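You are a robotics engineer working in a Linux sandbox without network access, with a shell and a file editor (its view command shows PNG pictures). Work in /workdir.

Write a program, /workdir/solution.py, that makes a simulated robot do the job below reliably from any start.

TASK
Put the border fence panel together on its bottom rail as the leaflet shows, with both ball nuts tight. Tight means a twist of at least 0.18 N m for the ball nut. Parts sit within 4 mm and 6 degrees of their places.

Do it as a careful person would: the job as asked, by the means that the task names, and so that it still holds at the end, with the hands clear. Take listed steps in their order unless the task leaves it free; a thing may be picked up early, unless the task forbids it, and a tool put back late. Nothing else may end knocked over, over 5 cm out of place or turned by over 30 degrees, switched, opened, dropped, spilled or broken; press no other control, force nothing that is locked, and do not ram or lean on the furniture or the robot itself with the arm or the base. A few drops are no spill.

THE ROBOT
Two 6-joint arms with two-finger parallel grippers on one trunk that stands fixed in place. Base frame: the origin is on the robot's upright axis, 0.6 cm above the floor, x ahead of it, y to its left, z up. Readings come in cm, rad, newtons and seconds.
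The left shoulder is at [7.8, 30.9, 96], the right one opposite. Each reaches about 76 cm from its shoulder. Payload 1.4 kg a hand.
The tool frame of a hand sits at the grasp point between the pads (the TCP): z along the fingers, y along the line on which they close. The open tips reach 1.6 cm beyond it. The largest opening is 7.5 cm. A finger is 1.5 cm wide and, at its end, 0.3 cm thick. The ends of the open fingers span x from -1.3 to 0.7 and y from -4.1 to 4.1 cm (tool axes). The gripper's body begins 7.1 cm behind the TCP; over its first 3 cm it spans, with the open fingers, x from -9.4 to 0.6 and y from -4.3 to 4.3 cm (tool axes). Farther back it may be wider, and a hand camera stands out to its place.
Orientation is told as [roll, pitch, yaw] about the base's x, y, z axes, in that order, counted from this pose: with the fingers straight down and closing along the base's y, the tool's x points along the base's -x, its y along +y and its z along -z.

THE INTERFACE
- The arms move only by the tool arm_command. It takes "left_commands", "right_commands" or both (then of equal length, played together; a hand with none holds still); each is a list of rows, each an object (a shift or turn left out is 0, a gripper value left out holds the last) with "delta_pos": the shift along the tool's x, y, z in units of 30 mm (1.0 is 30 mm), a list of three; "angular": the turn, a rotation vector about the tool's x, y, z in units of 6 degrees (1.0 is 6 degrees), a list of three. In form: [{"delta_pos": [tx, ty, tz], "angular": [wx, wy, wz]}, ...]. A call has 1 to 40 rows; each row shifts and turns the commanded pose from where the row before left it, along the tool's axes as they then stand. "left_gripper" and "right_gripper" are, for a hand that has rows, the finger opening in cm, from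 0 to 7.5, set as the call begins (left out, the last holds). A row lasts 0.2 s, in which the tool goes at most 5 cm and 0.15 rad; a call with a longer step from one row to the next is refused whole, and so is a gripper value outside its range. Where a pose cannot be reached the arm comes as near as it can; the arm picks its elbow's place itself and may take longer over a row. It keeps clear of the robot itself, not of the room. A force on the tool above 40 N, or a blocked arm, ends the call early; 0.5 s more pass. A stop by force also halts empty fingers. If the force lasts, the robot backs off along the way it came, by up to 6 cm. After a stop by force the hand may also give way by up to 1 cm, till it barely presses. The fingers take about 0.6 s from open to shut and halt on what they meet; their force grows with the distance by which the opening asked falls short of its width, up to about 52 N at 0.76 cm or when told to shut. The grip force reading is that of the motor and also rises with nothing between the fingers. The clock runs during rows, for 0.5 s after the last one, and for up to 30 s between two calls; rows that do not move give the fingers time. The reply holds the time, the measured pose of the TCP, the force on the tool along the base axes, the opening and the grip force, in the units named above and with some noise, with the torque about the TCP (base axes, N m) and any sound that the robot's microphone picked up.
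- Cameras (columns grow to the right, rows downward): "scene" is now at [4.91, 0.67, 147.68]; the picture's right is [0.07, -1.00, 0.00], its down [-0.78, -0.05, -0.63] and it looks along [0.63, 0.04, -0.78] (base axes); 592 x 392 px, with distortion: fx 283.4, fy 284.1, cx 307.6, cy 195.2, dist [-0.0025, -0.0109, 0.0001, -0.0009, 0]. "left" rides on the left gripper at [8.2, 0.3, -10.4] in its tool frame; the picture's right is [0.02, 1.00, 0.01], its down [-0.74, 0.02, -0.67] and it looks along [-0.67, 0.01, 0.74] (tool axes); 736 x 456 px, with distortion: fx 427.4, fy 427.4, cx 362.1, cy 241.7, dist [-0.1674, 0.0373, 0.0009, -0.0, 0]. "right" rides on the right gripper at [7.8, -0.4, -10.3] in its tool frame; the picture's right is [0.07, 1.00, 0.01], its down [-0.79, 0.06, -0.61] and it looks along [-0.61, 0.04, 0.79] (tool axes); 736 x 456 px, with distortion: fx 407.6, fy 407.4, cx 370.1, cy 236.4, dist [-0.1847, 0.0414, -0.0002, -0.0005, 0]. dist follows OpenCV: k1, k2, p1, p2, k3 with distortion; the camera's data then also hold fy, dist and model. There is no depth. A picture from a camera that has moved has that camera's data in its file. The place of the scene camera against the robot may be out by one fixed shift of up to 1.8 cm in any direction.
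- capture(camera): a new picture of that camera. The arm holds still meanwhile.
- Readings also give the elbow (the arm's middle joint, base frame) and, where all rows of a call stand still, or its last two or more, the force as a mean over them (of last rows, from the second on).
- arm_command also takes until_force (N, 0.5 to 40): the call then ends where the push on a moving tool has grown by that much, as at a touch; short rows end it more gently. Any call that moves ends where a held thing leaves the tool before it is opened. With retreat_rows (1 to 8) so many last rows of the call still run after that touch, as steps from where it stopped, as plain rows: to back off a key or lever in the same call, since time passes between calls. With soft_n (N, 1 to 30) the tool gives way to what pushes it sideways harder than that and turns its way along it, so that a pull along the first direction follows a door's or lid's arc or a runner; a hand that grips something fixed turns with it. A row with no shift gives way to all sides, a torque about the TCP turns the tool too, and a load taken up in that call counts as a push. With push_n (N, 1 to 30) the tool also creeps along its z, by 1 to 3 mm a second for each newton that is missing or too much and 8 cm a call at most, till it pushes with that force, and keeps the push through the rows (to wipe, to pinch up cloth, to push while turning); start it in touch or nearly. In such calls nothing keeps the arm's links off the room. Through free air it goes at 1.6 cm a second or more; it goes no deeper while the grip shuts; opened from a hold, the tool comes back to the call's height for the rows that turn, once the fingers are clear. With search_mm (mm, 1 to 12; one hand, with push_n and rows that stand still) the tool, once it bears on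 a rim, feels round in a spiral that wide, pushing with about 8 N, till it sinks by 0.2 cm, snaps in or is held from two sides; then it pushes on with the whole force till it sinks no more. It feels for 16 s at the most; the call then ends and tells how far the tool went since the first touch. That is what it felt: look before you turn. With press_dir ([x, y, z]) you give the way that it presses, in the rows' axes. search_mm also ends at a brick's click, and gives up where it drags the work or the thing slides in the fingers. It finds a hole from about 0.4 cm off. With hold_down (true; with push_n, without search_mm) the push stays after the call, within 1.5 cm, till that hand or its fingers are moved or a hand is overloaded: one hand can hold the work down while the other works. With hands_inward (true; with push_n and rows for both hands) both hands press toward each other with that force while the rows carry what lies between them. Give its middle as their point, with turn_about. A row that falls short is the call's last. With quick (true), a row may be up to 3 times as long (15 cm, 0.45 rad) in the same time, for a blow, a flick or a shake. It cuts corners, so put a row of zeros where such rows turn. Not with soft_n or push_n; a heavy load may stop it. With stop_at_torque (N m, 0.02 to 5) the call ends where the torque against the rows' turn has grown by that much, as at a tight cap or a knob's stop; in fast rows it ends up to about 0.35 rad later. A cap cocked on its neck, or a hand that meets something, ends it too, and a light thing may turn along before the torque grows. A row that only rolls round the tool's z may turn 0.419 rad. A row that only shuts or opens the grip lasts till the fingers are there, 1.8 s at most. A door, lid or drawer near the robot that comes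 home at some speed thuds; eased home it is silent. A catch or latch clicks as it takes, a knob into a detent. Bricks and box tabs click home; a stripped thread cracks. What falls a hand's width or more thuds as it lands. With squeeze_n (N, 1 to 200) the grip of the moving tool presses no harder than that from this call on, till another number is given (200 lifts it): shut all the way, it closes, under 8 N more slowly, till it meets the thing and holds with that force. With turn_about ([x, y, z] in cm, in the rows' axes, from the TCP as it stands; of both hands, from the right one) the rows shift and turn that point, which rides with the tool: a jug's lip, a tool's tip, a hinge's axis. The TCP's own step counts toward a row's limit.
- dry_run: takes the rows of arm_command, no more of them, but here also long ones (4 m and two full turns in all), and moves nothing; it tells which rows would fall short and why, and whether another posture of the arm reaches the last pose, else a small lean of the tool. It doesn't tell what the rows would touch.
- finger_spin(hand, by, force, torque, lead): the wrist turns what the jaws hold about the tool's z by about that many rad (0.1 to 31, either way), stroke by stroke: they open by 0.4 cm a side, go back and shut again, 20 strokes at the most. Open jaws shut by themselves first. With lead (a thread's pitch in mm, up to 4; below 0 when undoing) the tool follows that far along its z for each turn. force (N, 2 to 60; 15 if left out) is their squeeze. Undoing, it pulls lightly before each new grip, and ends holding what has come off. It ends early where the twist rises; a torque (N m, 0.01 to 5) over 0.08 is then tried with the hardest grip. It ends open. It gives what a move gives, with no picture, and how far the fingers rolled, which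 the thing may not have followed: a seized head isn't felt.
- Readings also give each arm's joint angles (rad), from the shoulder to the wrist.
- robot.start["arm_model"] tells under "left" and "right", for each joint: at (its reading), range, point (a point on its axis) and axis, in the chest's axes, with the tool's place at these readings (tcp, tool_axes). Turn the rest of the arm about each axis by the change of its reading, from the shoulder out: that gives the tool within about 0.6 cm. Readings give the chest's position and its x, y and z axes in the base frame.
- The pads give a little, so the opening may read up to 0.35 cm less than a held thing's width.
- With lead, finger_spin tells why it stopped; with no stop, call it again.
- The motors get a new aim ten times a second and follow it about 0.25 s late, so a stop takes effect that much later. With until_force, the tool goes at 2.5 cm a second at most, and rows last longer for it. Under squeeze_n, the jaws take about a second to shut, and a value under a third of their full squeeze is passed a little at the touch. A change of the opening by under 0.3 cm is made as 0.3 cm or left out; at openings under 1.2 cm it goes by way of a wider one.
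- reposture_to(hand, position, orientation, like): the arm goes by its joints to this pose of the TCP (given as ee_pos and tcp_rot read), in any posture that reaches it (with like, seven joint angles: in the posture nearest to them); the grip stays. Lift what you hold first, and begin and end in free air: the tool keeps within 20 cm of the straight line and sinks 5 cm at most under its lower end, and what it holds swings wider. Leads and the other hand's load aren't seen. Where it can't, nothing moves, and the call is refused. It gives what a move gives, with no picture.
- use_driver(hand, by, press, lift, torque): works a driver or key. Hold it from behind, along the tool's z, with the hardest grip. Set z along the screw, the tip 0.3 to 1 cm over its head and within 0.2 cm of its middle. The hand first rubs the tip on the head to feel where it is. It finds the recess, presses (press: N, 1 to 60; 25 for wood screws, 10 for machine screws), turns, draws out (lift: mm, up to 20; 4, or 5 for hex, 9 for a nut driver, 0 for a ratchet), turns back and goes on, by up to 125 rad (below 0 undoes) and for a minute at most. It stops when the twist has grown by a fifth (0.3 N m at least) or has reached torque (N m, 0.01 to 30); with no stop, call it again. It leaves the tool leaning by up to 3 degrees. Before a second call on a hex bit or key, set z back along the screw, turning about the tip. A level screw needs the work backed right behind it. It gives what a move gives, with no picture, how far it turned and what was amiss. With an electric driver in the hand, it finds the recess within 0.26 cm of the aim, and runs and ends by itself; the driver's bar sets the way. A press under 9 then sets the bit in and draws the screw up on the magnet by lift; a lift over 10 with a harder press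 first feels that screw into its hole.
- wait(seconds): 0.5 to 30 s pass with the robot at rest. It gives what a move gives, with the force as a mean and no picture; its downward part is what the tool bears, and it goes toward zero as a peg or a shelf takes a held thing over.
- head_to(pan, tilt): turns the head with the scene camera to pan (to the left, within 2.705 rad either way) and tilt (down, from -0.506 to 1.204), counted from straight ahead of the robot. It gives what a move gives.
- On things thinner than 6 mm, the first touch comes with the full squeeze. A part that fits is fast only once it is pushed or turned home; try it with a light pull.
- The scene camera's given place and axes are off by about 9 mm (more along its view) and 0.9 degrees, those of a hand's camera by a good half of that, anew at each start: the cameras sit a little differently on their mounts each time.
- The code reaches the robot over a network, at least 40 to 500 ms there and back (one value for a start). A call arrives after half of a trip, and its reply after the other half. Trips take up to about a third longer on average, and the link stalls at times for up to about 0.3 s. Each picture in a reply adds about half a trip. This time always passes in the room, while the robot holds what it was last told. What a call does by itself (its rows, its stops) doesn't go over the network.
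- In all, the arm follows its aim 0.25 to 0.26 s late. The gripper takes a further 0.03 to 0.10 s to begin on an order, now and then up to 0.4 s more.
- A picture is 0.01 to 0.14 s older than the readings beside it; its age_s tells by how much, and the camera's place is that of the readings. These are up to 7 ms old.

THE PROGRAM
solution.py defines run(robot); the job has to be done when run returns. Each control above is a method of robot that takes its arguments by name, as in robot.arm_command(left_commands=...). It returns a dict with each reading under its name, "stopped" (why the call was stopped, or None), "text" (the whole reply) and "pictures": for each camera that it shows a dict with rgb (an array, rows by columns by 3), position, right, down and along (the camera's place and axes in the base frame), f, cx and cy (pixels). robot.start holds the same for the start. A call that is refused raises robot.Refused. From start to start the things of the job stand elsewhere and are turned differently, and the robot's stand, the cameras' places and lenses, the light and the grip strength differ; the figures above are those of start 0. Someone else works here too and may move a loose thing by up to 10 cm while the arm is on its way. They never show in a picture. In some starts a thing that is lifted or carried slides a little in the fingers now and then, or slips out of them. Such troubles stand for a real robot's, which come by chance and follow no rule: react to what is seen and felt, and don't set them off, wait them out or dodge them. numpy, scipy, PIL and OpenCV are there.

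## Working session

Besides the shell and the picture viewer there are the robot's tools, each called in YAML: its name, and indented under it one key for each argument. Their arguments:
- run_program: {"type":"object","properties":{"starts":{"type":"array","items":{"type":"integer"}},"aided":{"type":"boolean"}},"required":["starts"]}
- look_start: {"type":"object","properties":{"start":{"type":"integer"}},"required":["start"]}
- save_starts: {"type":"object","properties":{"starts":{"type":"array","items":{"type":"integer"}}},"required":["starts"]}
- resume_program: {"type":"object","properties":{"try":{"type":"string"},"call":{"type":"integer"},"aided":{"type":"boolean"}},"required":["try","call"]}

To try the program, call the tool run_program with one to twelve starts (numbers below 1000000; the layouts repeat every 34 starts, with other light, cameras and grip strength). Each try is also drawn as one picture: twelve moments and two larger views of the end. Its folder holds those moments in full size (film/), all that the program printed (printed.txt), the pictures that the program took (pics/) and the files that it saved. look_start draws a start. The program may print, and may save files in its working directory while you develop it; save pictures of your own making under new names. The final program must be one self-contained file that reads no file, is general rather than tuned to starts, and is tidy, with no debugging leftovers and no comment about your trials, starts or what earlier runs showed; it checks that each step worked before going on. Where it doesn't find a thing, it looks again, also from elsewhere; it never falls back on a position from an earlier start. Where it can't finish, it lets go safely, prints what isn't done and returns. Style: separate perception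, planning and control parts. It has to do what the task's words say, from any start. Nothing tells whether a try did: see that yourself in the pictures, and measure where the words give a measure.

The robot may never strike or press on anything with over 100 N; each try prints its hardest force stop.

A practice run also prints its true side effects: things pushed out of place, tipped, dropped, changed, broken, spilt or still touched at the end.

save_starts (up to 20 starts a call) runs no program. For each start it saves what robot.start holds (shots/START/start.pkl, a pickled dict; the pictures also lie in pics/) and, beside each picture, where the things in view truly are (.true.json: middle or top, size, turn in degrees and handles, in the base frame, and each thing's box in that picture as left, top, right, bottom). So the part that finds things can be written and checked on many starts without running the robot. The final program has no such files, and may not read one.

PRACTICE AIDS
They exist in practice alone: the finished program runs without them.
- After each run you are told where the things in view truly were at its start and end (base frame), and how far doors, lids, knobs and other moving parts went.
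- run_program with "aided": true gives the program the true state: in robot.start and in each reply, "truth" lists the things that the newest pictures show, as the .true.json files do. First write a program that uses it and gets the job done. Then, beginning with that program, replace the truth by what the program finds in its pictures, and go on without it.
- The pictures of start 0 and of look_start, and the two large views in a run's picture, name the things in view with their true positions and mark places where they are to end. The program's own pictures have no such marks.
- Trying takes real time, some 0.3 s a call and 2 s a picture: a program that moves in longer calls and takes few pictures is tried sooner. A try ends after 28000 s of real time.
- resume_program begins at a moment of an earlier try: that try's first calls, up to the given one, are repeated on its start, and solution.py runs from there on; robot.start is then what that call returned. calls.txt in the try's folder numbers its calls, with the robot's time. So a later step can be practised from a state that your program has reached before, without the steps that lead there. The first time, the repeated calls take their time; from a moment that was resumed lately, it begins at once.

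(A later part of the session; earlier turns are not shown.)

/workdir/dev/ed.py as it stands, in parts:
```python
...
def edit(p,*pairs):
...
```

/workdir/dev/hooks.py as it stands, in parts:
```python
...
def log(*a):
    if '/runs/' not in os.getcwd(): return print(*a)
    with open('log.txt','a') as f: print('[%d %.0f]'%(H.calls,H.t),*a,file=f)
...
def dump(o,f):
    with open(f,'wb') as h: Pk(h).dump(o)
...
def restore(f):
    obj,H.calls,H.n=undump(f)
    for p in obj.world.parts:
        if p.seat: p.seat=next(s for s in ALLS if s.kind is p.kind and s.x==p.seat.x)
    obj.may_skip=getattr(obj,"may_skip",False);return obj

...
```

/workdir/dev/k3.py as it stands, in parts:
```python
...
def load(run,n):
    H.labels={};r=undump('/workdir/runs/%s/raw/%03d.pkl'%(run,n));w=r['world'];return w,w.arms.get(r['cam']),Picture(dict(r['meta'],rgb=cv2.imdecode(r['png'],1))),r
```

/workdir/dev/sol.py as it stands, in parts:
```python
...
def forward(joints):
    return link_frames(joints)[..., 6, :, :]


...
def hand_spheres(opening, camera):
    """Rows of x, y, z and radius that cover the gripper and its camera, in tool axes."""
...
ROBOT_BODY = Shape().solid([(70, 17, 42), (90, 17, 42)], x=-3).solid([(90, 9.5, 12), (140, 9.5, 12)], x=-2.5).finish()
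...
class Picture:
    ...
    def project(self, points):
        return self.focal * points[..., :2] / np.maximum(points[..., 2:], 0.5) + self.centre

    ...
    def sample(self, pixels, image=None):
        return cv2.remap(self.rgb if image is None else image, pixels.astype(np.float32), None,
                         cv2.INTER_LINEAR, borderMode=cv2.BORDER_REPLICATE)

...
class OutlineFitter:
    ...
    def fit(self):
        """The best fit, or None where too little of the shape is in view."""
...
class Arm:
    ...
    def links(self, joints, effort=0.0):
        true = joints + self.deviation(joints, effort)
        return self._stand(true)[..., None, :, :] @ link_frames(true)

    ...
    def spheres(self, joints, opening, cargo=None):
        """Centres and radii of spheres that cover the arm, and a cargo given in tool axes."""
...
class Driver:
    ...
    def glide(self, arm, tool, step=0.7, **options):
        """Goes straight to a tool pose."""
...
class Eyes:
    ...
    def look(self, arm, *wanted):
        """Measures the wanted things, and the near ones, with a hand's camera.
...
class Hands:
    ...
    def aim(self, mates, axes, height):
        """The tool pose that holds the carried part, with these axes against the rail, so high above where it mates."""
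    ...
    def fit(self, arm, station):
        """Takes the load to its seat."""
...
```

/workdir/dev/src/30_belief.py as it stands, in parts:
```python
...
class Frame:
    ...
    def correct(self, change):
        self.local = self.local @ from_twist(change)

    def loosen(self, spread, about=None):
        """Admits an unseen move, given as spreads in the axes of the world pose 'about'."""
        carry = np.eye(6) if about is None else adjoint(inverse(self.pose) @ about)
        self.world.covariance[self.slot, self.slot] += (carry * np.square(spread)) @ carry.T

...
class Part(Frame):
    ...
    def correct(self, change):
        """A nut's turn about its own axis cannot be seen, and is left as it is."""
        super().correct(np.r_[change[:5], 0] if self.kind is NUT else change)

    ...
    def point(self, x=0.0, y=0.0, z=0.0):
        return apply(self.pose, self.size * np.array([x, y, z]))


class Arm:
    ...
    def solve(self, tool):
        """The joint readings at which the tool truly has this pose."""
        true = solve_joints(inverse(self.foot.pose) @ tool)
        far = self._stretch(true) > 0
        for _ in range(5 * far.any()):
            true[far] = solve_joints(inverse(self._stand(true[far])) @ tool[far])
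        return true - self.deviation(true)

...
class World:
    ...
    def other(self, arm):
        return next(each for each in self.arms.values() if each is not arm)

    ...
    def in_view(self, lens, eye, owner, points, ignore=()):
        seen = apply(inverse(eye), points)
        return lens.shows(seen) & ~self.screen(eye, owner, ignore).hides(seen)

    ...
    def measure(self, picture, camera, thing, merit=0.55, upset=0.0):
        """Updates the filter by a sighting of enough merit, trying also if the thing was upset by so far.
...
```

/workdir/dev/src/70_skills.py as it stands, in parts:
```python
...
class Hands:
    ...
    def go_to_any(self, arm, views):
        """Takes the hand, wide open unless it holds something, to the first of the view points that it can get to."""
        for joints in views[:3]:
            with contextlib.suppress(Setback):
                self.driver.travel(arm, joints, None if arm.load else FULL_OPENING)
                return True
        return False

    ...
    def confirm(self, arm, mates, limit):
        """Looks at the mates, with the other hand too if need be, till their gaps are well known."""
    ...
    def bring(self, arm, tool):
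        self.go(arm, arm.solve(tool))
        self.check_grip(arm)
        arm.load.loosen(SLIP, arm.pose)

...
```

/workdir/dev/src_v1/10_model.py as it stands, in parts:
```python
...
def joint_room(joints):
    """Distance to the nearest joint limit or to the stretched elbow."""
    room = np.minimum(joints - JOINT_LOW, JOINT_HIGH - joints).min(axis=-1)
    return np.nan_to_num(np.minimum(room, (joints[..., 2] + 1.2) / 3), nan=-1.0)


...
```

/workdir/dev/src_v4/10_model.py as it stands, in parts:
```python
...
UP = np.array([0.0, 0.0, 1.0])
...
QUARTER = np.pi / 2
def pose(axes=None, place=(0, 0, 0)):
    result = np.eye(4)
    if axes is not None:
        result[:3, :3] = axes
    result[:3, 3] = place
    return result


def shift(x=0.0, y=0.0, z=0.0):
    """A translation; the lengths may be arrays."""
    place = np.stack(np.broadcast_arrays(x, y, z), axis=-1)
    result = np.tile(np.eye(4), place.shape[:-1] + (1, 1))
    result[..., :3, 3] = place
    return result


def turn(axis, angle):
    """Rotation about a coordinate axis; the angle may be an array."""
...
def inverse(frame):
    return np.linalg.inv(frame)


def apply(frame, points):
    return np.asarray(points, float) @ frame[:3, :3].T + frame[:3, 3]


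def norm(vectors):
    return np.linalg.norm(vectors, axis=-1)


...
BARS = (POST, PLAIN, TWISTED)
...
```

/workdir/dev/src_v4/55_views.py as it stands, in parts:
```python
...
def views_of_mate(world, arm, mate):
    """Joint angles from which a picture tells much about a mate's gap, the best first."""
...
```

View /workdir/tmp/a.png

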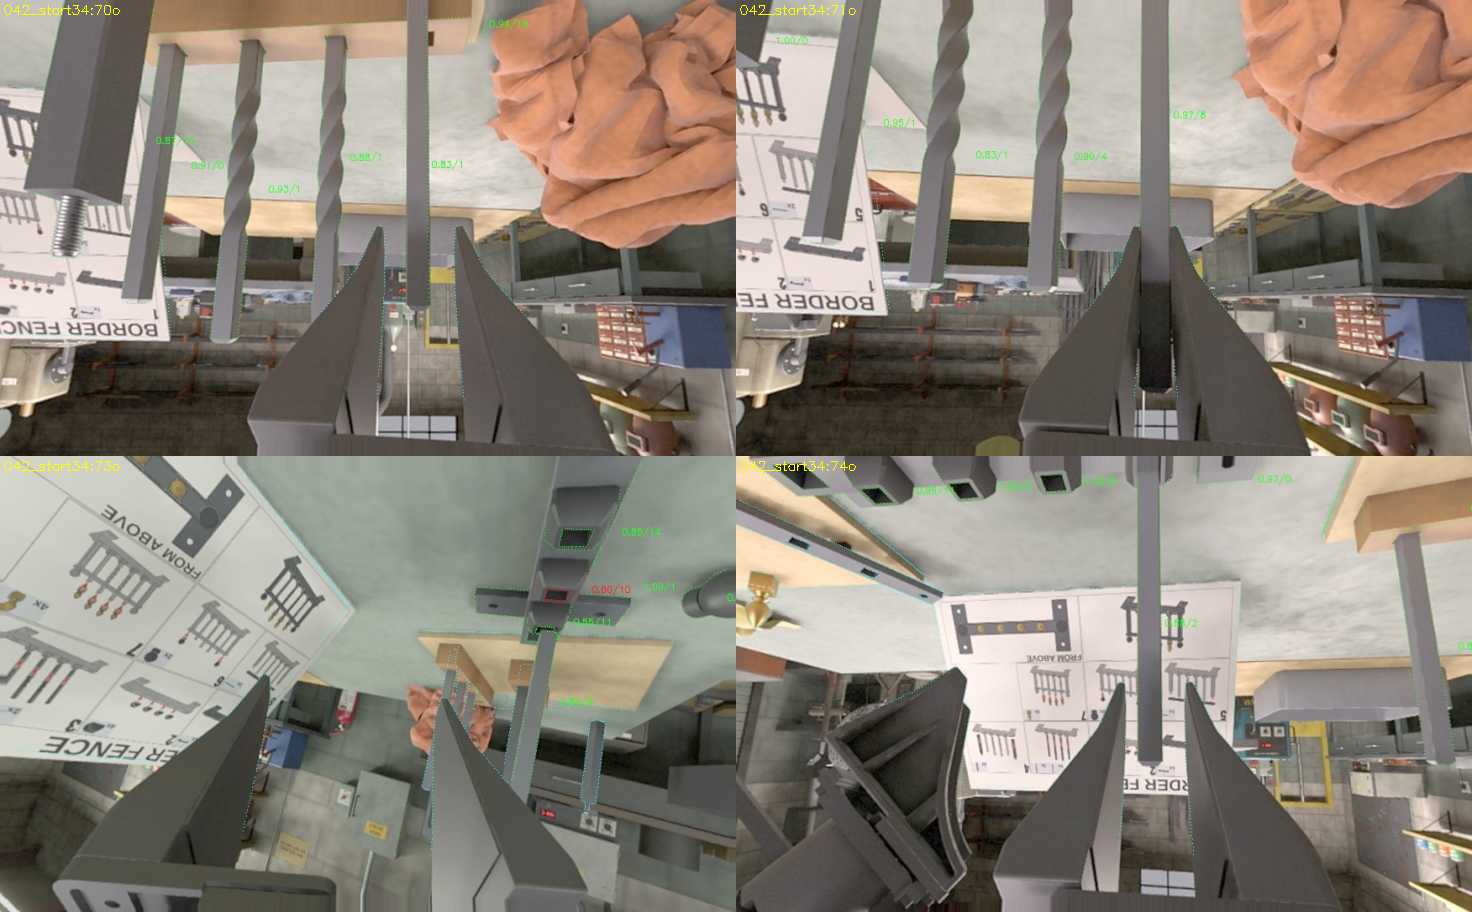

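```bash
cd /workdir/dev; cat src/50_plan.py; sed -n '1,/^class MovePlanner/p' src/52_moves.py | head -150
```

```text
# =============================================================================
# Planning: room to move, and paths through it
# =============================================================================

JOINT_LEVERS = np.array([55, 50, 40, 25, 22, 12])
TRAVEL_MARGIN = 2.4


def cargo_spheres(kind, size, in_tool):
    """Rows of x, y, z and radius that cover a part which has this pose in the tool."""
    spheres = []
    for low, high in kind.shape.boxes * size:
        half = (high - low) / 2
        radius = 0.95 * norm(np.sort(half)[:2])
        reach = np.eye(3)[half.argmax()] * max(half.max() - 0.7 * radius, 0)
        for share in np.linspace(-1, 1, int(1.5 * norm(reach) / radius) + 2):
            spheres.append((*apply(in_tool, (low + high) / 2 + share * reach), radius))
    return np.array(spheres)


class Room:
    """What one arm has to keep clear of, now or when some more seats are filled.
    Each box has a factor on the margin that it needs."""

    def __init__(self, world, arm, without=(), partner=True, filled=()):
        self.arm = arm
        boxes = [(np.eye(4), (-50, -150, 0), (200, 150, world.bench), 0.35)]
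        boxes += [(np.eye(4), low, high, 1.5) for low, high in ROBOT_BODY.boxes] + [(np.eye(4), *KEPT_CLEAR, 0.4)]
        boxes += [(world.table.pose, *box, 0.5) for box in world.clutter]
        boxes += [(world.on_rail(seat.x, seat.z), *box, 1.0) for seat in filled for box in seat.kind.shape.boxes * world.size]
        for part in world.parts:
            if part not in without and part.parent is not arm:
                for low, high in part.shape.boxes * part.size:
                    is_support = part.kind is BOTTOM_RAIL or (part.kind in (RACK, BOARD) and low[2] == 0)
                    boxes.append((part.pose, low, high, 0.35 if is_support else 1.0))
        frames, lows, highs, cares = (np.array(column, np.float32) for column in zip(*boxes))
        to_local = inverse(frames @ shift(*(lows + highs).T / 2)).astype(np.float32)
        self.to_local, self.halves, self.cares = to_local[:, :3], (highs - lows)[..., None] / 2, cares[:, None]
        self.is_flat = (highs - lows)[:, :2].min(axis=1) > 12
        self.balls = np.array([(6, 30 * side, 94, 6.0) for side in SIDES.values()])
        if partner:
            other = world.other(arm)
            self.add_arm(other, other.joints, other.opening)

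    def add_arm(self, arm, joints, opening):
        self.balls = np.r_[self.balls, np.column_stack(arm.spheres(joints, opening))]

    def box_distances(self, points):
        """Rows: boxes. Columns: points."""
        local = self.to_local @ np.vstack([points.T, np.ones(len(points))]).astype(np.float32)
        outside = np.maximum(np.abs(local, out=local) - self.halves, 0, out=local)
        return np.sqrt(np.einsum("bin,bin->bn", outside, outside))

    def gaps(self, points, radii, least_care=0.0):
        """The clearance of each sphere, divided by the factor of what is nearest."""
        to_boxes = (self.box_distances(points) - radii) / np.maximum(self.cares, least_care)
        to_balls = (cdist(points, self.balls[:, :3]) - self.balls[:, 3]).min(axis=1) - radii
        return np.minimum(to_boxes.min(axis=0), to_balls / 2)

    def ease(self, joints, opening, cargo=None, travelling=False):
        """For each row of joint angles, the clearance as a share of the margin that is wanted."""
        if len(joints) > 60:
            return np.concatenate([self.ease(some, opening, cargo, travelling) for some in np.array_split(joints, 2)])
        centres, radii = self.arm.spheres(joints, opening, cargo)
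        first = len(LINK_SPHERES)
        gaps = self.gaps(centres.reshape(-1, 3), np.tile(radii, len(joints)), 0.8 * travelling).reshape(len(joints), -1)
        own = (norm(centres[:, first:, None] - centres[:, None, :4]) - radii[:4]).min(axis=2) - radii[first:]
        gaps[:, first:] = np.minimum(gaps[:, first:], own)
        if travelling:
            return gaps[:, 2:].min(axis=1) / TRAVEL_MARGIN
        wanted = np.minimum(0.4 + 0.08 * norm(centres[0] - self.arm.links(joints[0])[6, :3, 3]) - 0.04 * opening, 2.0)
        return (gaps / wanted)[:, 2:].min(axis=1)


class PathFinder:
    """Bidirectional random trees in joint space. Long parts are carried nearly level."""

    def __init__(self, world, arm, goal, demand=1.0):
        self.arm, self.room, self.demand = arm, Room(world, arm), demand
        self.ends = np.array([arm.joints, goal])
        self.cargo = self.upright = None
        if arm.load:
            in_tool = arm.load.local
            self.cargo = cargo_spheres(arm.load.kind, world.size, in_tool)
            if arm.load.kind in (*BARS, TOP_RAIL):
                self.upright = in_tool[:3, 2]
                self.most_lean = self.leans(self.ends).max() + 0.4
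        self.end_ease = self.room.ease(self.ends, arm.opening, self.cargo, True)
        self.least_room = min(0.03, self.arm.joint_room(self.ends).min() - 0.001)

    def leans(self, joints):
        return np.arccos(np.clip(self.arm.links(joints)[:, 6, 2, :3] @ self.upright, -1, 1))

    def allows(self, joints):
        good = self.arm.joint_room(joints) >= self.least_room
        if self.upright is not None:
            good &= self.leans(joints) < self.most_lean
        if good.any():
            from_ends = norm((joints[good, None] - self.ends) * JOINT_LEVERS)
            needed = np.minimum(1, (self.end_ease - 0.1 + 0.05 * from_ends).min(axis=1))
            ease = self.room.ease(joints[good], self.arm.opening, self.cargo, True)
            good[good] = ease >= np.minimum(needed, needed * self.demand)
        return good

    def advance(self, start, goal):
        """The farthest allowed point on the straight way, and whether that is the goal."""
        way = np.linspace(start, goal, int(norm((goal - start) * JOINT_LEVERS) / 1.5) + 3)
        for first in range(1, len(way), 15):
            good = self.allows(way[first:first + 15])
            if not good.all():
                return way[max(first + good.argmin() - 2, 0)], False
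        return goal, True

    def shorten(self, path):
        for _ in range(2):
            rest = [point for a, b in zip(path, path[1:]) for point in np.linspace(a, b, 4)[1:]]
            path = path[:1]
            while rest:
                index = next((k for k in range(len(rest) - 1, 0, -1) if self.advance(path[-1], rest[k])[1]), 0)
                path, rest = path + [rest[index]], rest[index + 1:]
            path.reverse()
        return path

    def find(self):
        """Joint angles from the present ones to the goal, or None."""
        start, goal = self.ends
        if self.advance(start, goal)[1]:
            return [start, goal]
        random = np.random.default_rng(0)
        samples = start + random.uniform(-0.2, 1.2, (1500, 1)).clip(0, 1) * (goal - start)
        samples += random.normal(0, 1, samples.shape) * random.uniform(3, 22, (len(samples), 1)) / JOINT_LEVERS
        trees = [[[start]], [[goal]]]
        batches = (batch[self.allows(batch)] for batch in np.split(samples, 30))
        for count, sample in enumerate(itertools.islice(itertools.chain.from_iterable(batches), 200)):
            for tree in trees[::-1 if count % 2 else 1]:
                branch = min(tree, key=lambda each: norm((each[-1] - sample) * JOINT_LEVERS))
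                sample, joined = self.advance(branch[-1], sample)
                tree.append(branch + [sample])
            if joined:
                return self.shorten(trees[0][-1] + trees[1][-1][-2::-1])
        return None


def plan_path(world, arm, goal):
    return PathFinder(world, arm, goal).find() or PathFinder(world, arm, goal, 0.5).find()


# =============================================================================
# Planning: grasps, and moves from one place to another
# =============================================================================

TILTS = np.arange(-50, 101, 6) * DEG
FINGERTIP = 1.62
EASY_MOVE, HARD_GRASP = 3.0, 6.0
STROKE_STEP, STROKE_OPENING = 0.135, 5.2
RAKE_GAP, RAKE_OPENINGS = 0.5, (0, 1.3)
FIRST_TURNS = -np.arange(0, 1.21, 0.1)
HAND_BULGES = np.array([(9.2, 0, -11.5), (-8.0, 0, -7.1), (-4.4, 0, -18)])

# Where a part may be gripped: x and z on the part, and the drawback of that spot.
GRIP_SPOTS = {
    SHOE: [(0, 0.6, 0)],
    PLAIN: [(0, 18.2, 0.2), (0, 16.5, 0.1), (0, 14.0, 0), (0, 10.5, 0)],
    TWISTED: [(0, 20.2, 0.2), (0, 18.5, 0.1), (0, 16.8, 0)],
    POST: [(0, 14.8, 0.1), (0, 13.0, 0), (0, 10.5, 0)],
    TOP_RAIL: [(x, z, (x / 4) ** 2 + 2 * (z > 1)) for x in (0, -1, 1, -2, 2, -4, 4, -6, 6) for z in (0.4, 1.5)],
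    NUT: [(0, BALL_HEIGHT, 0)],
    FINIAL: [(0, 1.2, 0), (0, 4.1, 2.5)],
}


@dataclass(eq=False)
class Seat:
    """Where the leaflet wants a part: along the bottom rail, with its foot this high over the bench.
    It comes straight down from a rise above that."""
    kind: Kind
    x: float
    z: float
    rise: float

    def stations(self, world):
        """The top rail's holes leave it room to go on aslant, which is easier to reach."""
        slants = np.array([0, 3, -3, 5, -5, 7, -7] if self.kind is TOP_RAIL else [0]) * DEG
        return [Station(world.on_rail(self.x, self.z) @ turn(Z, yaw) @ turn(X, slant), self.rise, self, 130 * slant ** 2)
                for yaw in np.arange(0, 6.28, self.kind.period) for slant in slants]

    def height_of(self, part):
        return apply(inverse(part.world.on_rail(self.x, self.z)), part.point())[Z]

    def misfit(self, part):
        """How far a part is off this seat, as a share of what will do. A nut sits higher till it is tight."""
        place = inverse(part.world.on_rail(self.x, self.z)) @ part.pose
        yaw = wrap(heading(place), self.kind.period) * (self.kind is not NUT)
        play = 0.3 + 0.03 * max(self.z - RAIL_TOP, 0)
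        rise = 1.4 if self.kind is NUT and not part.is_tight else 0.3
        return max(norm(place[:2, 3]) / play, abs(place[2, 3]) / rise, lean(place) / (5 * DEG), abs(yaw) / (8 * DEG))


PICKETS = list(zip((PLAIN, TWISTED, TWISTED, PLAIN), PICKET_PLACES))
SHORT_FIRST = sorted(PICKETS, key=lambda picket: picket[0] is TWISTED)
LEAFLET_STEPS = [
    [Seat(SHOE, x, RAIL_TOP, 3) for x in PICKET_PLACES],
    [Seat(kind, x, HOLE_FLOOR, 7) for kind, x in SHORT_FIRST],
    [Seat(POST, x, HOLE_FLOOR, 6) for x in POST_PLACES],
    [Seat(TOP_RAIL, 0, HOLE_FLOOR + POST_SHOULDER, 7.5)],
    [Seat(NUT, x, HOLE_FLOOR + POST_SHOULDER + TOP_RAIL_THICKNESS, 4) for x in POST_PLACES],
    [Seat(FINIAL, x, HOLE_FLOOR + kind.shape.extent[2] - SOCKET_DEPTH, 4) for kind, x in SHORT_FIRST],
]


@dataclass
class Station:
    """A pose of a part, how far the part moves straight up or down there, and the seat that this is, if any."""
    pose: np.ndarray
    rise: float
    seat: Seat = None
    drawback: float = 0.0


@dataclass
class Holds:
    """Tool poses in a part's axes, their drawbacks, and how wide the fingers open for them."""
    poses: np.ndarray
    drawbacks: np.ndarray
    opening: float


@dataclass
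class Move:
    """One pick and place, or one shove along the bench. The hold is the tool's pose in the part's axes.
    The part is bound for one of the seats, now or by further moves; with none it is only put aside."""
    part: Part
    arm: Arm
    hold: np.ndarray
    opening: float
    target: Station
    cost: float
    seats: tuple = ()
    is_shove: bool = False


def cheapest(moves):
    return min((move for move in moves if move and np.isfinite(move.cost)), key=lambda move: move.cost, default=None)


def lift_of(kind):
    return 5.0 if kind in BARS else 3.5


def spine_of(kind):
    """Points along a part's longest axis."""
    extent = kind.shape.extent
    return kind.shape.centre + np.outer(np.linspace(-0.5, 0.5, 30), extent * np.eye(3)[extent.argmax()])


def holds_across(world, kind, place, closings):
    """Tool poses in the axes of a part that has this pose, with the fingers closing in these directions."""
    holds, drawbacks = [np.zeros((0, 4, 4))], [np.zeros(0)]
    for closing, (x, z, drawback) in itertools.product(closings, GRIP_SPOTS[kind]):
        along_axis = abs(closing @ place[:3, 2])
        if max(abs(closing[2]), along_axis) < 0.6:
            spot = apply(place, np.array([x, 0, z]) * world.size)
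            fingertips = spot + np.outer((-1, 0, 1), closing) * (kind.width / 2 + 1) * (kind in (NUT, FINIAL))
            height = spot[2] - (place[2, 3] if kind is SHOE and lean(place) < 0.6 else world.support(fingertips).max())
            depth = np.clip(FINGERTIP + 0.25 - height, 0.4, 1.3)
            lift = np.maximum((FINGERTIP - depth) * np.cos(TILTS) + 0.45 * np.abs(np.sin(TILTS)) + 0.2 - height, 0)
            front = unit(np.cross(UP, closing))
            upright = pose(np.c_[front, closing, np.cross(front, closing)], spot)
            holds.append(inverse(place) @ shift(z=lift) @ upright @ turn(Y, -TILTS) @ shift(z=-depth))
            drawbacks.append(drawback + 3 * along_axis + 0.1 * (TILTS - 0.5) ** 2)
    holds, drawbacks = np.concatenate(holds), np.concatenate(drawbacks)
    x, _, z = np.moveaxis((inverse(holds)[:, None] @ shift(*spine_of(kind).T * world.size))[..., :3, 3], -1, 0)
    is_clear = ~((z < np.where(x < 2, PALM + 0.6, PALM - 2 * (kind is TOP_RAIL))) & (x > -11) & (x < 11)).any(axis=1)
    return holds[is_clear], drawbacks[is_clear]


def possible_holds(world, kind, place):
    """By the faces with the fingers wide or narrow and, for small things, also over the corners."""
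    width, around = kind.width * world.size, turn(Z, np.arange(24) * 15 * DEG)[:, :3, 1]
    level = apply(turn(Z, np.arctan2(place[1, 2], place[0, 2])), around)
    poses, drawbacks = holds_across(world, kind, place, level if kind is NUT else around[::6] @ place[:3, :3].T)
    if kind is TOP_RAIL:
        poses, drawbacks = (each[np.abs(poses[:, 0, 1]) < 0.5] for each in (poses, drawbacks))
    holds = [Holds(poses, drawbacks, width + 1.6), Holds(poses, drawbacks + 0.6, width + 0.9)]
    if kind in (SHOE, FINIAL):
        poses, drawbacks = holds_across(world, kind, place, np.delete(around, np.s_[::6], 0) @ place[:3, :3].T)
        holds.append(Holds(poses, drawbacks + 1.5, 1.33 * width + 0.9))
    return holds


def jostled(kind, holds, times=40):
    """Many holds that are a little off these, for parts that are hard to get at."""
    poses, drawbacks = np.repeat(holds.poses, times, axis=0), np.repeat(holds.drawbacks, times)
    shares = np.random.default_rng().uniform(-1, 1, (6, len(poses)))
    (x, y, z), angles = shares[:3] * [[0.35], [0.25], [0.15]], shares[3:] * (0.4 if kind is NUT else 0.12)
```

```bash
cd /workdir/dev; python3 - <<'E'
from ed import edit
edit('30','''    def tie(self, part, camera, fit):''','''    def slide_of(self, picture, camera, bar):
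        """How far a bar's face runs on, with no edge across it, below where its foot is thought to be."""
        eye, half = apply(inverse(bar.pose), camera.pose[:3, 3]), bar.kind.width / 2
        face, heights = bar.pose @ turn(Z, QUARTER * round(np.arctan2(eye[Y], eye[X]) / QUARTER)), np.arange(1, -4, -0.05)
        points = apply(face, shift(half, half * np.array([[-0.4], [0], [0.4]]), heights)[..., :3, 3] * bar.size)
        shown = self.in_view(picture, camera.pose, camera.parent, points.reshape(-1, 3), [bar]).reshape(3, -1).all(axis=0)
        pixels = picture.project(apply(inverse(camera.pose), points))
        light = np.log(picture.sample(pixels) + 15)
        span = int(np.clip(3.3 / norm(np.diff(pixels[1], axis=0)).mean(), 2, 16))
        is_end = (np.median(np.abs(light[:, span:] - light[:, :-span]).mean(axis=2), axis=0) > 0.08) | ~shown[span:]
        return 0.25 - heights[is_end.argmax() + span // 2]

    def tie(self, part, camera, fit):''')
edit('65','''            fits[thing], seen[thing] = fit, fit and bool(fit.merit >= least)
''','''            fits[thing], seen[thing] = fit, fit and bool(fit.merit >= least)
            if seen[thing] and thing.is_held and thing.kind in BARS:
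                self.follow_slide(picture, arm.camera, thing)
''','''    def drop_gone(''','''    def follow_slide(self, picture, camera, bar):
        """A bar that has slid down in the fingers still fits along its sides; only its foot tells."""
        slide = self.world.slide_of(picture, camera, bar)
        if slide > 0.45:
            bar.correct([0, 0, -slide, 0, 0, 0])
            bar.loosen([0.1, 0.1, 0.4, 0.005, 0.005, 0.02])
            self.world.measure(picture, camera, bar)

    def drop_gone(''')
edit('70','''        start = arm.pose
        for height in (1.8, rise) if arm.load.kind in BARS else (rise,):
            self.driver.glide(arm, shift(z=height) @ start, free=height == rise)
''','''        start, heights = arm.pose, [rise]
        if arm.load.kind in BARS:
            rises = rise + np.array([2.4, 1.2, 0])
            heights = [1.8, rises[first_in_reach(arm, shift(z=rises) @ start)]]
        for height in heights:
            self.driver.glide(arm, shift(z=height) @ start, free=height >= rise)
''','''        approaches = np.array([self.aim(stages[0], axes, height) for height in (2.5, 2.1, 1.7, 1.3)])
        self.bring(arm, approaches[arm.joint_room(arm.solve(approaches)).clip(max=0.05).argmax()])
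        part.haunts.append(station.pose)
''','''        heights = (4.0, 3.3) * (part.kind in BARS) + (2.5, 2.1, 1.7, 1.3)
        approaches = np.array([self.aim(stages[0], axes, height) for height in heights])
        self.bring(arm, approaches[first_in_reach(arm, approaches)])
        part.haunts.append(station.pose)
        if seat.kind in BARS:
            self.confirm(arm, stages[0], 0.1)
''','''class Hands:''','''def first_in_reach(arm, tools):
    """The index of the first of these poses that leaves the joints some room, or else of that which leaves most."""
    return arm.joint_room(arm.solve(tools)).clip(max=0.05).argmax()


class Hands:''',('''        helper, used = self.world.other(arm), [arm]''','''    def engage'''),'''        helper, watcher = self.world.other(arm), arm
        self.eyes.look(arm, *things)
        if self.world.has_close_view(helper, mates[0].here + 0.5 * UP, [arm.load]):
            watcher = helper
            self.eyes.look(helper, *things)
        for _ in range(1 + len(mates)):
            worst = max(mates, key=lambda mate: mate.doubt)
            if worst.doubt < limit or not self.go_to_any(helper, views_of_mate(self.world, helper, worst)):
                break
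            watcher = helper
            self.eyes.look(helper, *things)
        return watcher, things

''')
edit('30','''    def share_in_view(self, lens''','''    def has_close_view(self, arm, point, ignore=()):
        eye = arm.camera.pose
        return norm(point - eye[:3, 3]) < 33 and self.in_view(arm.lens, eye, arm, point[None], ignore)[0]

    def share_in_view(self, lens''')
E
cat src/55_views.py | sed -n '1,/^class Search/p'; grep -n "KEPT_CLEAR" -B8 -A3 src/10_model.py; cat h10.py
```

```text
# =============================================================================
# Planning: where to look from
# =============================================================================

@dataclass
class Mate:
    """A point on a carried part, and the point on another part that it has to meet."""
    part: Part
    point: tuple
    base: Part
    base_point: tuple

    @property
    def here(self):
        return self.part.point(*self.point)

    @property
    def there(self):
        return self.base.point(*self.base_point)

    @property
    def doubt(self):
        """How ill known the sideways gap between the two points is."""
        covariance = self.part.world.doubt(self.part, self.base, self.here)
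        return np.sqrt(np.linalg.eigvalsh(covariance[:2, :2])[-1])


def stages_of(world, part, seat, place):
    """The groups of mates that a part meets, one after the other, on its way down to this pose."""
    def tops(*kinds):
        bases = [base for base in world.of_kind(*kinds) if base.seat and (seat.kind is TOP_RAIL or base.seat.x == seat.x)]
        return [Mate(part, (round(place[:3, 0] @ world.rail.pose[:3, 0]) * (base.seat.x - seat.x), 0, 0),
                     base, (0, 0, base.shape.extent[2])) for base in bases]

    into_rail = [Mate(part, (0, 0, 0), world.rail, (seat.x, 0, RAIL_TOP))]
    stages = {SHOE: [into_rail], PLAIN: [tops(SHOE), into_rail], TWISTED: [tops(SHOE), into_rail], POST: [into_rail],
              TOP_RAIL: [tops(TWISTED), tops(PLAIN), tops(POST)], NUT: [tops(POST)], FINIAL: [tops(PLAIN, TWISTED)]}
    return [mates for mates in stages[seat.kind] if mates]


def view_points(world, arm, target, distances, count=40, bearing=None):
    """Free joint angles, the handiest first, at which the arm's camera looks past its fingers at a point."""
    random, tries, room = np.random.default_rng(), 6000, Room(world, arm)
    rays = unit(np.c_[random.uniform(-0.55, 0.55, tries), random.uniform(-0.36, -0.05, tries), np.ones(tries)])
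    in_camera = rays * random.uniform(*distances, (tries, 1))
    fingers = Screen([(inverse(arm.camera.local), hand_shape(FULL_OPENING).slabs, 1.0)])
    in_tool = apply(arm.camera.local, in_camera[~fingers.hides(in_camera)])
    yaws, tilts, rolls = random.uniform((-2.6, -0.5, -0.3), (2.6, 1.3, 0.3), (len(in_tool), 3)).T
    tools = shift(*target) @ tool_axes(yaws, tilts) @ turn(Z, rolls) @ shift(*-in_tool.T)
    joints, to_eyes = arm.solve(tools), (tools @ arm.camera.local)[:, :3, 3] - target
    usable = (arm.joint_room(joints) > 0.08) & (np.abs(joints[:, 4]) < 1.15)
    if bearing is not None:
        usable &= bearing(unit(to_eyes))
    usable[usable] = room.gaps(tools[usable, :3, 3], 3.0) > TRAVEL_MARGIN
    usable[usable] = ~world.screen(shift(*target), None, [arm, *world.parts]).hides(to_eyes[usable])
    joints = joints[usable][:5 * count]
    if len(joints):
        joints = joints[room.ease(joints, FULL_OPENING, travelling=True) > 1.05][:count]
    return joints[np.argsort(norm((joints - arm.joints) * JOINT_LEVERS))]


def sight(world, arm, joints, part, about):
    """Information that a picture would give on a part's twist, in world axes about a point."""
    eye = arm.links(joints)[6] @ arm.camera.local
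    seen = inverse(eye) @ part.pose
    information = OutlineFitter(arm.lens, part.shape, seen, world.size, np.eye(7),
                                world.screen(eye, arm, [part])).promise()
    information = np.linalg.solve(np.eye(6) + information @ fit_floor(seen, part.shape)[:6, :6], information)
    carry = adjoint(inverse(part.pose) @ shift(*about))
    return carry.T @ information @ carry


def views_of_mate(world, arm, mate):
    """Joint angles from which a picture tells much about a mate's gap, the best first."""
    rows = adjoint(shift(*-mate.here) @ mate.part.pose) @ world.relative_rows(mate.part, mate.base)
    known = np.linalg.inv(rows @ world.covariance @ rows.T + np.diag(np.square([0.05] * 3 + [0.001] * 3)))
    steady = np.diag(1 / np.square([0.2] * 3 + [0.004] * 3))

    def drawback(joints):
        of_part, of_base = (sight(world, arm, joints, each, mate.here) for each in (mate.part, mate.base))
        gained = of_part - of_part @ np.linalg.solve(of_part + of_base + steady, of_part)
        doubt = np.sqrt(np.trace(np.linalg.inv(known + gained)[:2, :2]))
        return doubt * (1 + 0.002 * norm((joints - arm.joints) * JOINT_LEVERS))

    target = (mate.here + mate.there) / 2
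    return sorted(view_points(world, arm, target, (16, 40), bearing=lambda way: way[:, 2] > 0.15), key=drawback)


def views_of_part(world, arm, part, distances, bearing=None):
    """Joint angles from which the arm's camera sees a part, the best first."""

    def drawback(joints):
        seen = np.trace(sight(world, arm, joints, part, part.centre)[:3, :3])
        return -np.sqrt(seen) / (1 + 0.004 * norm((joints - arm.joints) * JOINT_LEVERS))

    return sorted(view_points(world, arm, part.centre, distances, 20, bearing), key=drawback)


class Search:
439-    spheres += [(*point, 0.8) for point in np.linspace((-1, 0, -12.5), housing, 8)[:-1]]
440-    return np.array(spheres + [(*housing, 1.9)])
441-
442-
443-# The plate on which the arms stand, and the mast of the head.
444-ROBOT_BODY = Shape().solid([(70, 17, 42), (90, 17, 42)], x=-3).solid([(90, 9.5, 12), (140, 9.5, 12)], x=-2.5).finish()
445-
446-# The robot does not let a hand into this box round the plate.
447:KEPT_CLEAR = ROBOT_BODY.boxes[0] + [(-2.7, -2.7, 0), (2.7, 2.7, -1)]
448-
449-# Link number, then x, y, z and radius in that link's axes.
450-LINK_SPHERES = np.array(
from sol import *
j=restore('/workdir/runs/040_start47/ck_150.pkl');w=j.world;a=w.arms['left']
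for q,o in (([0.726,-0.075,1.016,0.578,-0.355,1.422],3.84),([0.690,-0.103,1.071,0.552,-0.312,1.503],3.84),([0.697,-0.012,1.102,0.410,-0.018,-0.771],1.24),([.665,.398,.845,.534,.059,-.689],1.24),([0.536,0.349,0.928,0.476,0.036,-0.810],1.24)):
    q=np.array(q);c,r=a.spheres(q,o);room=Room(w,a);d=room.box_distances(c)[1]-r;T=a.links(q)[6]
    k=d[2:].argsort()[:3]+2
    print('tcp',T[:3,3],'x',T[:3,0],[(round(float(d[i]),1),int(i),c[i].round(1).tolist()) for i in k])
print(len(LINK_SPHERES),JOINT_LOW if 'JOINT_LOW' in dir() else '')
```

```bash
cd /workdir/dev; ./R 042_start19 86 104 "" 260 | cut -c1-220;  ./R 042_start47 170 196 "" 200 | cut -c1-170 | awk 'NR<22'
```

```text
[87 207] PUT picket shoe (-8.4, np.float64(0.3)) true [-8.43  0.15  4.45] yaw 0 tilt 0 | believed [-8.44  0.05  4.54] yaw -0.1 lean 0.6
[87 207] pic 27 left d0.07/0.26 bo:0.98/0 sh:0.99/3 ba:0.82/8 pl:0.99/0 tw:0.86/0
[88 207] MOVE picket shoe left [22.02 44.35 75.31] cost 0.0 hold [-0.    0.34  1.88] tilt 16 open 4.6 -2.8
[91 218] pic 29 left d0.05/0.16 sh:1.00/6 ba:0.89/5 po:0.94/1 po:0.94/9 pl:0.93/1 tw:0.96/1
[92 220]    settle 1 0.80 [-0.11  0.43  0.02] -> [0.1  0.16 0.07] F [ 1.1 -1.2  1.1]
[93 221] !! arm_command None left hand out of reach, approached as far as the arm can: row 3 (row 3: the arm would meet the robot's body; short by 0.3 cm and 0.0 rad)
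[94 222] !! arm_command None left hand out of reach, approached as far as the arm can: row 1 (row 1: the arm would meet the robot's body; short by 0.8 cm and 0.017 rad)
[95 222] !! arm_command None left hand out of reach, approached as far as the arm can: row 1 (row 1: the arm would meet the robot's body; short by 0.9 cm and 0.017 rad)
[96 223] !! arm_command None left hand out of reach, approached as far as the arm can: row 1 (row 1: the arm would meet the robot's body; short by 1.3 cm and 0.035 rad)
[97 224] !! arm_command None left hand out of reach, approached as far as the arm can: row 1 (row 1: the arm would meet the robot's body; short by 1.5 cm and 0.035 rad)
[98 225] !! arm_command None left hand out of reach, approached as far as the arm can: row 1 (row 1: the arm would meet the robot's body; short by 1.3 cm and 0.035 rad)
[98 225]    settle 5 23.01 [-0.01  0.64 -2.96] -> [-0.    0.64 -2.92] F [ 0.2 -0.8  0.9]
[99 226] SETBACK the fingers do not get round the picket shoe
[100 226] MOVE picket shoe left [22.04 44.38 75.31] cost 0.1 hold [-0.    0.43  1.88] tilt 20 open 4.6 -2.8
[103 238]    settle 0 0.48 [ 0.02 -0.09  0.08] -> [ 0.02 -0.09  0.08] F [-0.14  0.59  1.73]
[103 238] pic 31 left d0.05/0.16 bo:1.00/1 sh:0.92/7 ba:0.79/10 po:0.85/2 po:0.75/5
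[172 379] pic 42 right d0.08/0.15 bo:0.92/4 pu:0.98/7 fi:0.88/2 fi:0.86/10
[175 386] MOVE picket shoe left [21.11 38.1  74.59] cost 3.9 hold [ 0.   -0.09  1.87] tilt 4 open 4.6 [30.   54.   73.66]
[175 386] pic 43 left d0.02/0.13 bo:1.00/0 ba:0.93/10 po:0.71/3 sh:1.00/13
[176 390] !! arm_command None left hand out of reach, approached as far as the arm can: row 9 (row 9: the arm would meet the robot's body; short by 0.7 cm and 0.052 rad)
[178 396] !! arm_command None left hand out of reach, approached as far as the arm can: row 2 (row 2: the arm would meet the robot's body; short by 0.5 cm and 0.035 rad)
[178 396] SETBACK the left arm was stopped on its way
[179 396] MOVE picket shoe left [21.11 38.1  74.59] cost 4.0 hold [ 0.   -0.09  1.87] tilt 4 open 4.6 [29.   -4.   73.66]
[180 399] !! arm_command None left hand out of reach, approached as far as the arm can: row 1 (row 1: the arm would meet the robot's body; short by 0.3 cm and 0.035 rad)
[182 400] pic 45 left d0.02/0.13 sh:1.00/10 ba:0.90/11 po:0.86/4 pl:0.97/1 tw:0.96/1
[185 404]    settle 3 2.03 [-0.31 -0.21 -0.21] -> [-0.32 -0.23 -0.22] F [ 1.4  1.8 -0.7]
[187 408] !! arm_command None left hand out of reach, approached as far as the arm can: row 3 (row 3: the arm would meet the robot's body; short by 0.3 cm and 0.017 rad)
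[188 409] !! arm_command None left hand out of reach, approached as far as the arm can: row 1 (row 1: the arm would meet the robot's body; short by 0.6 cm and 0.035 rad)
[189 410] !! arm_command None left hand out of reach, approached as far as the arm can: row 1 (row 1: the arm would meet the robot's body; short by 0.8 cm and 0.035 rad)
[190 411] !! arm_command None left hand out of reach, approached as far as the arm can: row 1 (row 1: the arm would meet the robot's body; short by 0.9 cm and 0.035 rad)
[191 412] !! arm_command None left hand out of reach, approached as far as the arm can: row 1 (row 1: the arm would meet the robot's body; short by 1.0 cm and 0.052 rad)
[191 412]    settle 5 6.85 [-0.65 -0.39 -0.54] -> [-0.62 -0.36 -0.47] F [-0.7 -1.3 11.2]
[192 414] !! arm_command None left hand out of reach, approached as far as the arm can: row 3 (row 3: the arm would meet the robot's body; short by 0.6 cm and 0.0 rad)
[192 414] SETBACK the fingers do not get round the picket shoe
[193 414] MOVE picket shoe left [21.09 38.08 74.58] cost 2.9 hold [-0.04 -0.36  1.82] tilt 2 open 3.9 [28.    0.   73.65]
[196 419] pic 47 left d0.02/0.13 sh:0.99/6 ba:0.94/4 po:0.95/8
```

```bash
cd /workdir/dev; python3 build.py; sed -n '/^def hand_shape/,$p' src/10_model.py; cat > m5.py <<'E'
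from sol import *
import glob,re
rows=[]
for d in sorted(glob.glob('/workdir/runs/03[689]_*')+glob.glob('/workdir/runs/04*')):
    cks=sorted(glob.glob(d+'/ck_*.pkl'),key=os.path.getmtime)
    if not cks or not os.path.exists(d+'/joints.txt'): continue
    try: w=restore(cks[-1]).world
    except Exception as e: continue
    hits={int(l[1:].split()[0]) for l in open(d+'/log.txt') if "meet the robot's body" in l}
    for l in open(d+'/joints.txt'):
        p=l.split();a=w.arms[p[2]];q=np.array(p[5:11],float);o=float(p[4]);c,r=a.spheres(q,o)
        lo,hi=ROBOT_BODY.boxes[0];dist=norm(np.maximum(np.maximum(lo-c,c-hi),0))-r;dist[:2]=99;k=dist.argmin()
        if dist[k]<6 or int(p[0]) in hits:
            T=a.links(q)[6];N=a.nominal_foot@forward(q)
            rows.append((d[-11:],int(p[0]),int(p[0]) in hits,dist[k],k,c[k],T,N,o,q,a.name))
pickle.dump(rows,open('/workdir/tmp/body.pkl','wb'))
last=None
for r in rows:
    if r[2] and (last is None or r[0]!=last[0] or abs(r[3]-last[3])>.3): print(*r[:2],'HIT %.1f'%r[3],r[4],r[5],'tcp',r[6][:3,3],'read',r[7][:3,3],r[8]);last=r
seen=set()
for r in sorted((r for r in rows if not r[2]),key=lambda r:r[3])[:150]:
    if (r[0],r[1]//15) not in seen and len(seen)<12: seen.add((r[0],r[1]//15));print(*r[:2],'free %.1f'%r[3],r[4],r[5],'tcp',r[6][:3,3],'read',r[7][:3,3],r[8])
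E
OMP_NUM_THREADS=1 python3 m5.py
```

```text
def hand_shape(opening):
    """The fingers, whose ends have an outline, and the body behind them."""
    shape = Shape()
    for side in (1, -1):
        rings = [ring(z, (front - back) / 2, (outer - inner) / 2, x=(front + back) / 2,
                      y=side * (opening + inner + outer) / 2) for z, back, front, inner, outer in FINGER_SECTIONS]
        shape.skin(rings[4:], foot=False).skin(rings[2:5], foot=False, head=False).skin(rings[:3], outline=False)
    return shape.solid([(-9, 5.1, 4.4), (PALM, 5.1, 4.4)], outline=False, x=-4.3).finish()


def hand_spheres(opening, camera):
    """Rows of x, y, z and radius that cover the gripper and its camera, in tool axes."""
    spheres = []
    for z in (1.4, 0.7, 0.0, -0.9, -1.9, -3.0, -4.8):
        back, front, inner, outer = (np.interp(z, FINGER_SECTIONS[:, 0], c) for c in FINGER_SECTIONS[:, 1:].T)
        radius = outer / 2
        for x in np.linspace(back + radius, front - radius, max(2, round((front - back) / (0.6 + radius)))):
            spheres += [(x, side * (opening / 2 + radius), z, radius) for side in (1, -1)]
    spheres += [(x, y, -7.1, 1.6) for x in np.linspace(-8, -0.8, 4) for y in (-3.0, 0, 3.0)]
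    spheres += [(-8.0, 0, -9.4, 1.8)] + [(-4.4, 0, z, 3.2) for z in (-11, -14.5, -18)]
    housing = camera[:3, 3] - 1.6 * camera[:3, 2]
    spheres += [(*point, 0.8) for point in np.linspace((-1, 0, -12.5), housing, 8)[:-1]]
    return np.array(spheres + [(*housing, 1.9)])


# The plate on which the arms stand, and the mast of the head.
ROBOT_BODY = Shape().solid([(70, 17, 42), (90, 17, 42)], x=-3).solid([(90, 9.5, 12), (140, 9.5, 12)], x=-2.5).finish()

# The robot does not let a hand into this box round the plate.
KEPT_CLEAR = ROBOT_BODY.boxes[0] + [(-2.7, -2.7, 0), (2.7, 2.7, -1)]

# Link number, then x, y, z and radius in that link's axes.
LINK_SPHERES = np.array(
    [(1, 0, 0, z, 4.2) for z in (7, 14, 21, 27)] + [(2, x, 0, 6, 3.8) for x in (2, 8, 13.5, 19, 24.5)]
    + [(3, 3.0, 0, 4.5, 4.0), (3, 7.4, 0, 5.2, 3.6), (3, 7.4, 0, 7.5, 3.6)])
042_start19 93 HIT 3.7 72 [19.01 43.71 86.99] tcp [22.15 43.33 79.27] read [21.35 42.81 79.16] 4.56
042_start20 706 HIT 3.9 87 [19.84  3.05 79.43] tcp [30.87 11.98 78.25] read [29.75 13.03 79.77] 4.38
042_start47 176 HIT 4.3 73 [19.88 37.08 88.45] tcp [21.64 39.43 81.28] read [21.69 40.21 81.59] 4.56
042_start47 178 HIT 3.4 73 [19.01 36.31 87.4 ] tcp [21.21 38.45 80.28] read [21.3  39.12 80.67] 4.56
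042_start47 187 HIT 3.8 87 [16.56 47.13 86.49] tcp [21.73 38.43 76.04] read [21.86 39.11 76.47] 4.56
/036_start2 715 free 2.1 87 [ 17.97 -42.31  86.4 ] tcp [ 21.47 -56.44  80.36] read [ 21.12 -59.17  81.56] 4.89
042_start14 280 free 2.1 73 [17.74 41.38 85.9 ] tcp [22.48 39.8  79.98] read [23.04 40.25 80.16] 4.26
/036_start8 479 free 2.5 87 [18.43  3.09 84.8 ] tcp [29.53 13.38 80.61] read [29.3  14.   81.44] 4.38
040_start47 161 free 2.6 75 [18.18 38.19 87.07] tcp [21.06 37.1  79.96] read [20.98 38.22 80.22] 1.24
/036_start2 721 free 2.6 87 [ 18.23 -43.58  82.05] tcp [ 21.61 -57.69  75.87] read [ 21.15 -60.5   77.04] 3.07
040_start47 136 free 2.7 73 [18.27 39.29 87.68] tcp [21.01 40.19 80.49] read [21.3  41.41 80.92] 3.84
042_start47 607 free 2.8 87 [ 18.73 -25.67  89.29] tcp [ 20.78 -26.5   75.77] read [ 20.45 -26.44  75.49] 4.4
038_start47 136 free 3.0 73 [18.6  36.23 88.61] tcp [20.91 38.48 81.56] read [21.44 38.64 81.9 ] 0.0
042_start14 286 free 3.1 73 [18.67 39.63 85.59] tcp [23.37 37.99 79.65] read [23.84 38.45 79.79] 2.56
042_start47 823 free 3.1 87 [ 18.99 -25.42  90.62] tcp [ 24.92 -35.49  83.48] read [ 24.97 -35.64  83.6 ] 3.75
042_start47 194 free 3.2 73 [18.83 36.28 87.33] tcp [20.7  38.37 80.1 ] read [20.8  38.97 80.37] 3.88
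042_start47 828 free 3.2 87 [ 19.14 -25.54  88.93] tcp [ 25.13 -35.56  81.77] read [ 25.16 -35.71  81.89] 3.75
```

```bash
cd /workdir/dev; cat > m6.py <<'E'
from sol import *
rows=pickle.load(open('/workdir/tmp/body.pkl','rb'))
w=restore('/workdir/runs/040_start47/ck_150.pkl').world
lo,hi=ROBOT_BODY.boxes[0];out=[]
for r in rows:
    h=hand_spheres(r[8],w.arms['left'].camera.local);c=apply(r[7],h[:,:3]);d=norm(np.maximum(np.maximum(lo-c,c-hi),0))-h[:,3];k=d.argmin()
    out.append((d[k],r[0],r[1],r[2],k+12,c[k],-r[7][0,:3],r[7][0,3]-14))
seen=set();n=0
for o in sorted(out,key=lambda o:o[0]):
    key=(o[1],o[2]//8,o[3])
    if key not in seen and (o[3] or n<22): seen.add(key);n+=1;print('%.1f'%o[0],*o[1:7],'%.1f'%o[7])
E
OMP_NUM_THREADS=1 python3 m6.py; grep -c "robot's body" /workdir/runs/0[34]*/calls.txt /workdir/runs/0[34]*/log.txt | grep -v ':0'
```

```text
1.0 042_start20 707 False 87 [16.89  6.12 79.8 ] [ 0.57  0.57 -0.59] 15.7
1.0 042_start20 706 True 87 [16.93  6.16 79.81] [ 0.57  0.57 -0.59] 15.8
1.4 /038_start3 58 False 87 [17.26  8.14 85.85] [ 0.84  0.3  -0.45] 16.5
1.5 /036_start8 479 False 87 [17.45  6.02 84.17] [ 0.6   0.65 -0.47] 15.3
1.7 042_start21 847 False 87 [ 14.27 -45.59  87.82] [ 0.88  0.09 -0.46] 13.7
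1.9 040_start47 155 False 87 [17.78 28.95 89.99] [ 0.1   0.99 -0.07] 7.1
1.9 040_start47 160 False 87 [17.78 28.95 89.99] [ 0.1   0.99 -0.07] 7.1
1.9 042_start21 849 False 87 [ 14.13 -45.78  87.88] [ 0.88  0.09 -0.46] 13.5
2.3 042_start21 856 False 87 [ 15.79 -45.76  86.17] [ 0.89  0.11 -0.45] 15.1
2.3 042_start47 607 False 87 [ 18.17 -22.86  89.41] [ 0.84 -0.33  0.43] 6.4
2.3 042_start47 608 False 87 [ 18.17 -22.89  89.4 ] [ 0.83 -0.33  0.44] 6.4
2.3 042_start20 703 False 87 [18.21  7.21 77.48] [ 0.57  0.56 -0.6 ] 17.1
2.4 040_start47 136 False 73 [17.98 40.26 87.82] [ 0.64 -0.73 -0.23] 7.3
2.6 038_start21 91 False 87 [18.47 -8.52 87.6 ] [ 0.44  0.88 -0.15] 11.7
2.6 042_start21 74 False 87 [18.51 -8.81 87.7 ] [ 0.44  0.89 -0.15] 11.7
2.6 042_start47 139 False 73 [18.23 39.38 87.46] [ 0.62 -0.77 -0.14] 7.0
2.7 042_start47 194 False 73 [18.29 36.87 87.4 ] [ 0.54 -0.84 -0.06] 6.8
2.7 042_start47 146 False 73 [18.34 39.41 87.43] [ 0.61 -0.78 -0.16] 7.3
2.8 /038_start3 64 False 87 [18.65  8.53 81.83] [ 0.85  0.29 -0.44] 17.9
2.8 042_start47 201 False 73 [18.41 36.87 86.29] [ 0.57 -0.82 -0.05] 6.8
2.9 042_start47 178 True 73 [18.46 36.95 87.54] [ 0.58 -0.8  -0.13] 7.3
2.9 038_start47 136 False 73 [18.49 36.45 88.72] [ 0.45 -0.89 -0.09] 7.4
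3.0 042_start47 192 True 73 [18.61 36.8  84.08] [ 0.59 -0.8  -0.13] 7.4
3.1 042_start19 93 True 72 [18.54 43.11 87.02] [-0.2   0.97  0.11] 7.3
3.1 042_start19 96 True 72 [18.54 43.11 86.99] [-0.2   0.97  0.11] 7.3
3.4 042_start47 187 True 73 [18.97 36.9  83.31] [ 0.59 -0.79 -0.14] 7.9
/workdir/runs/042_start19/log.txt:6
/workdir/runs/042_start20/log.txt:1
/workdir/runs/042_start47/log.txt:9
```

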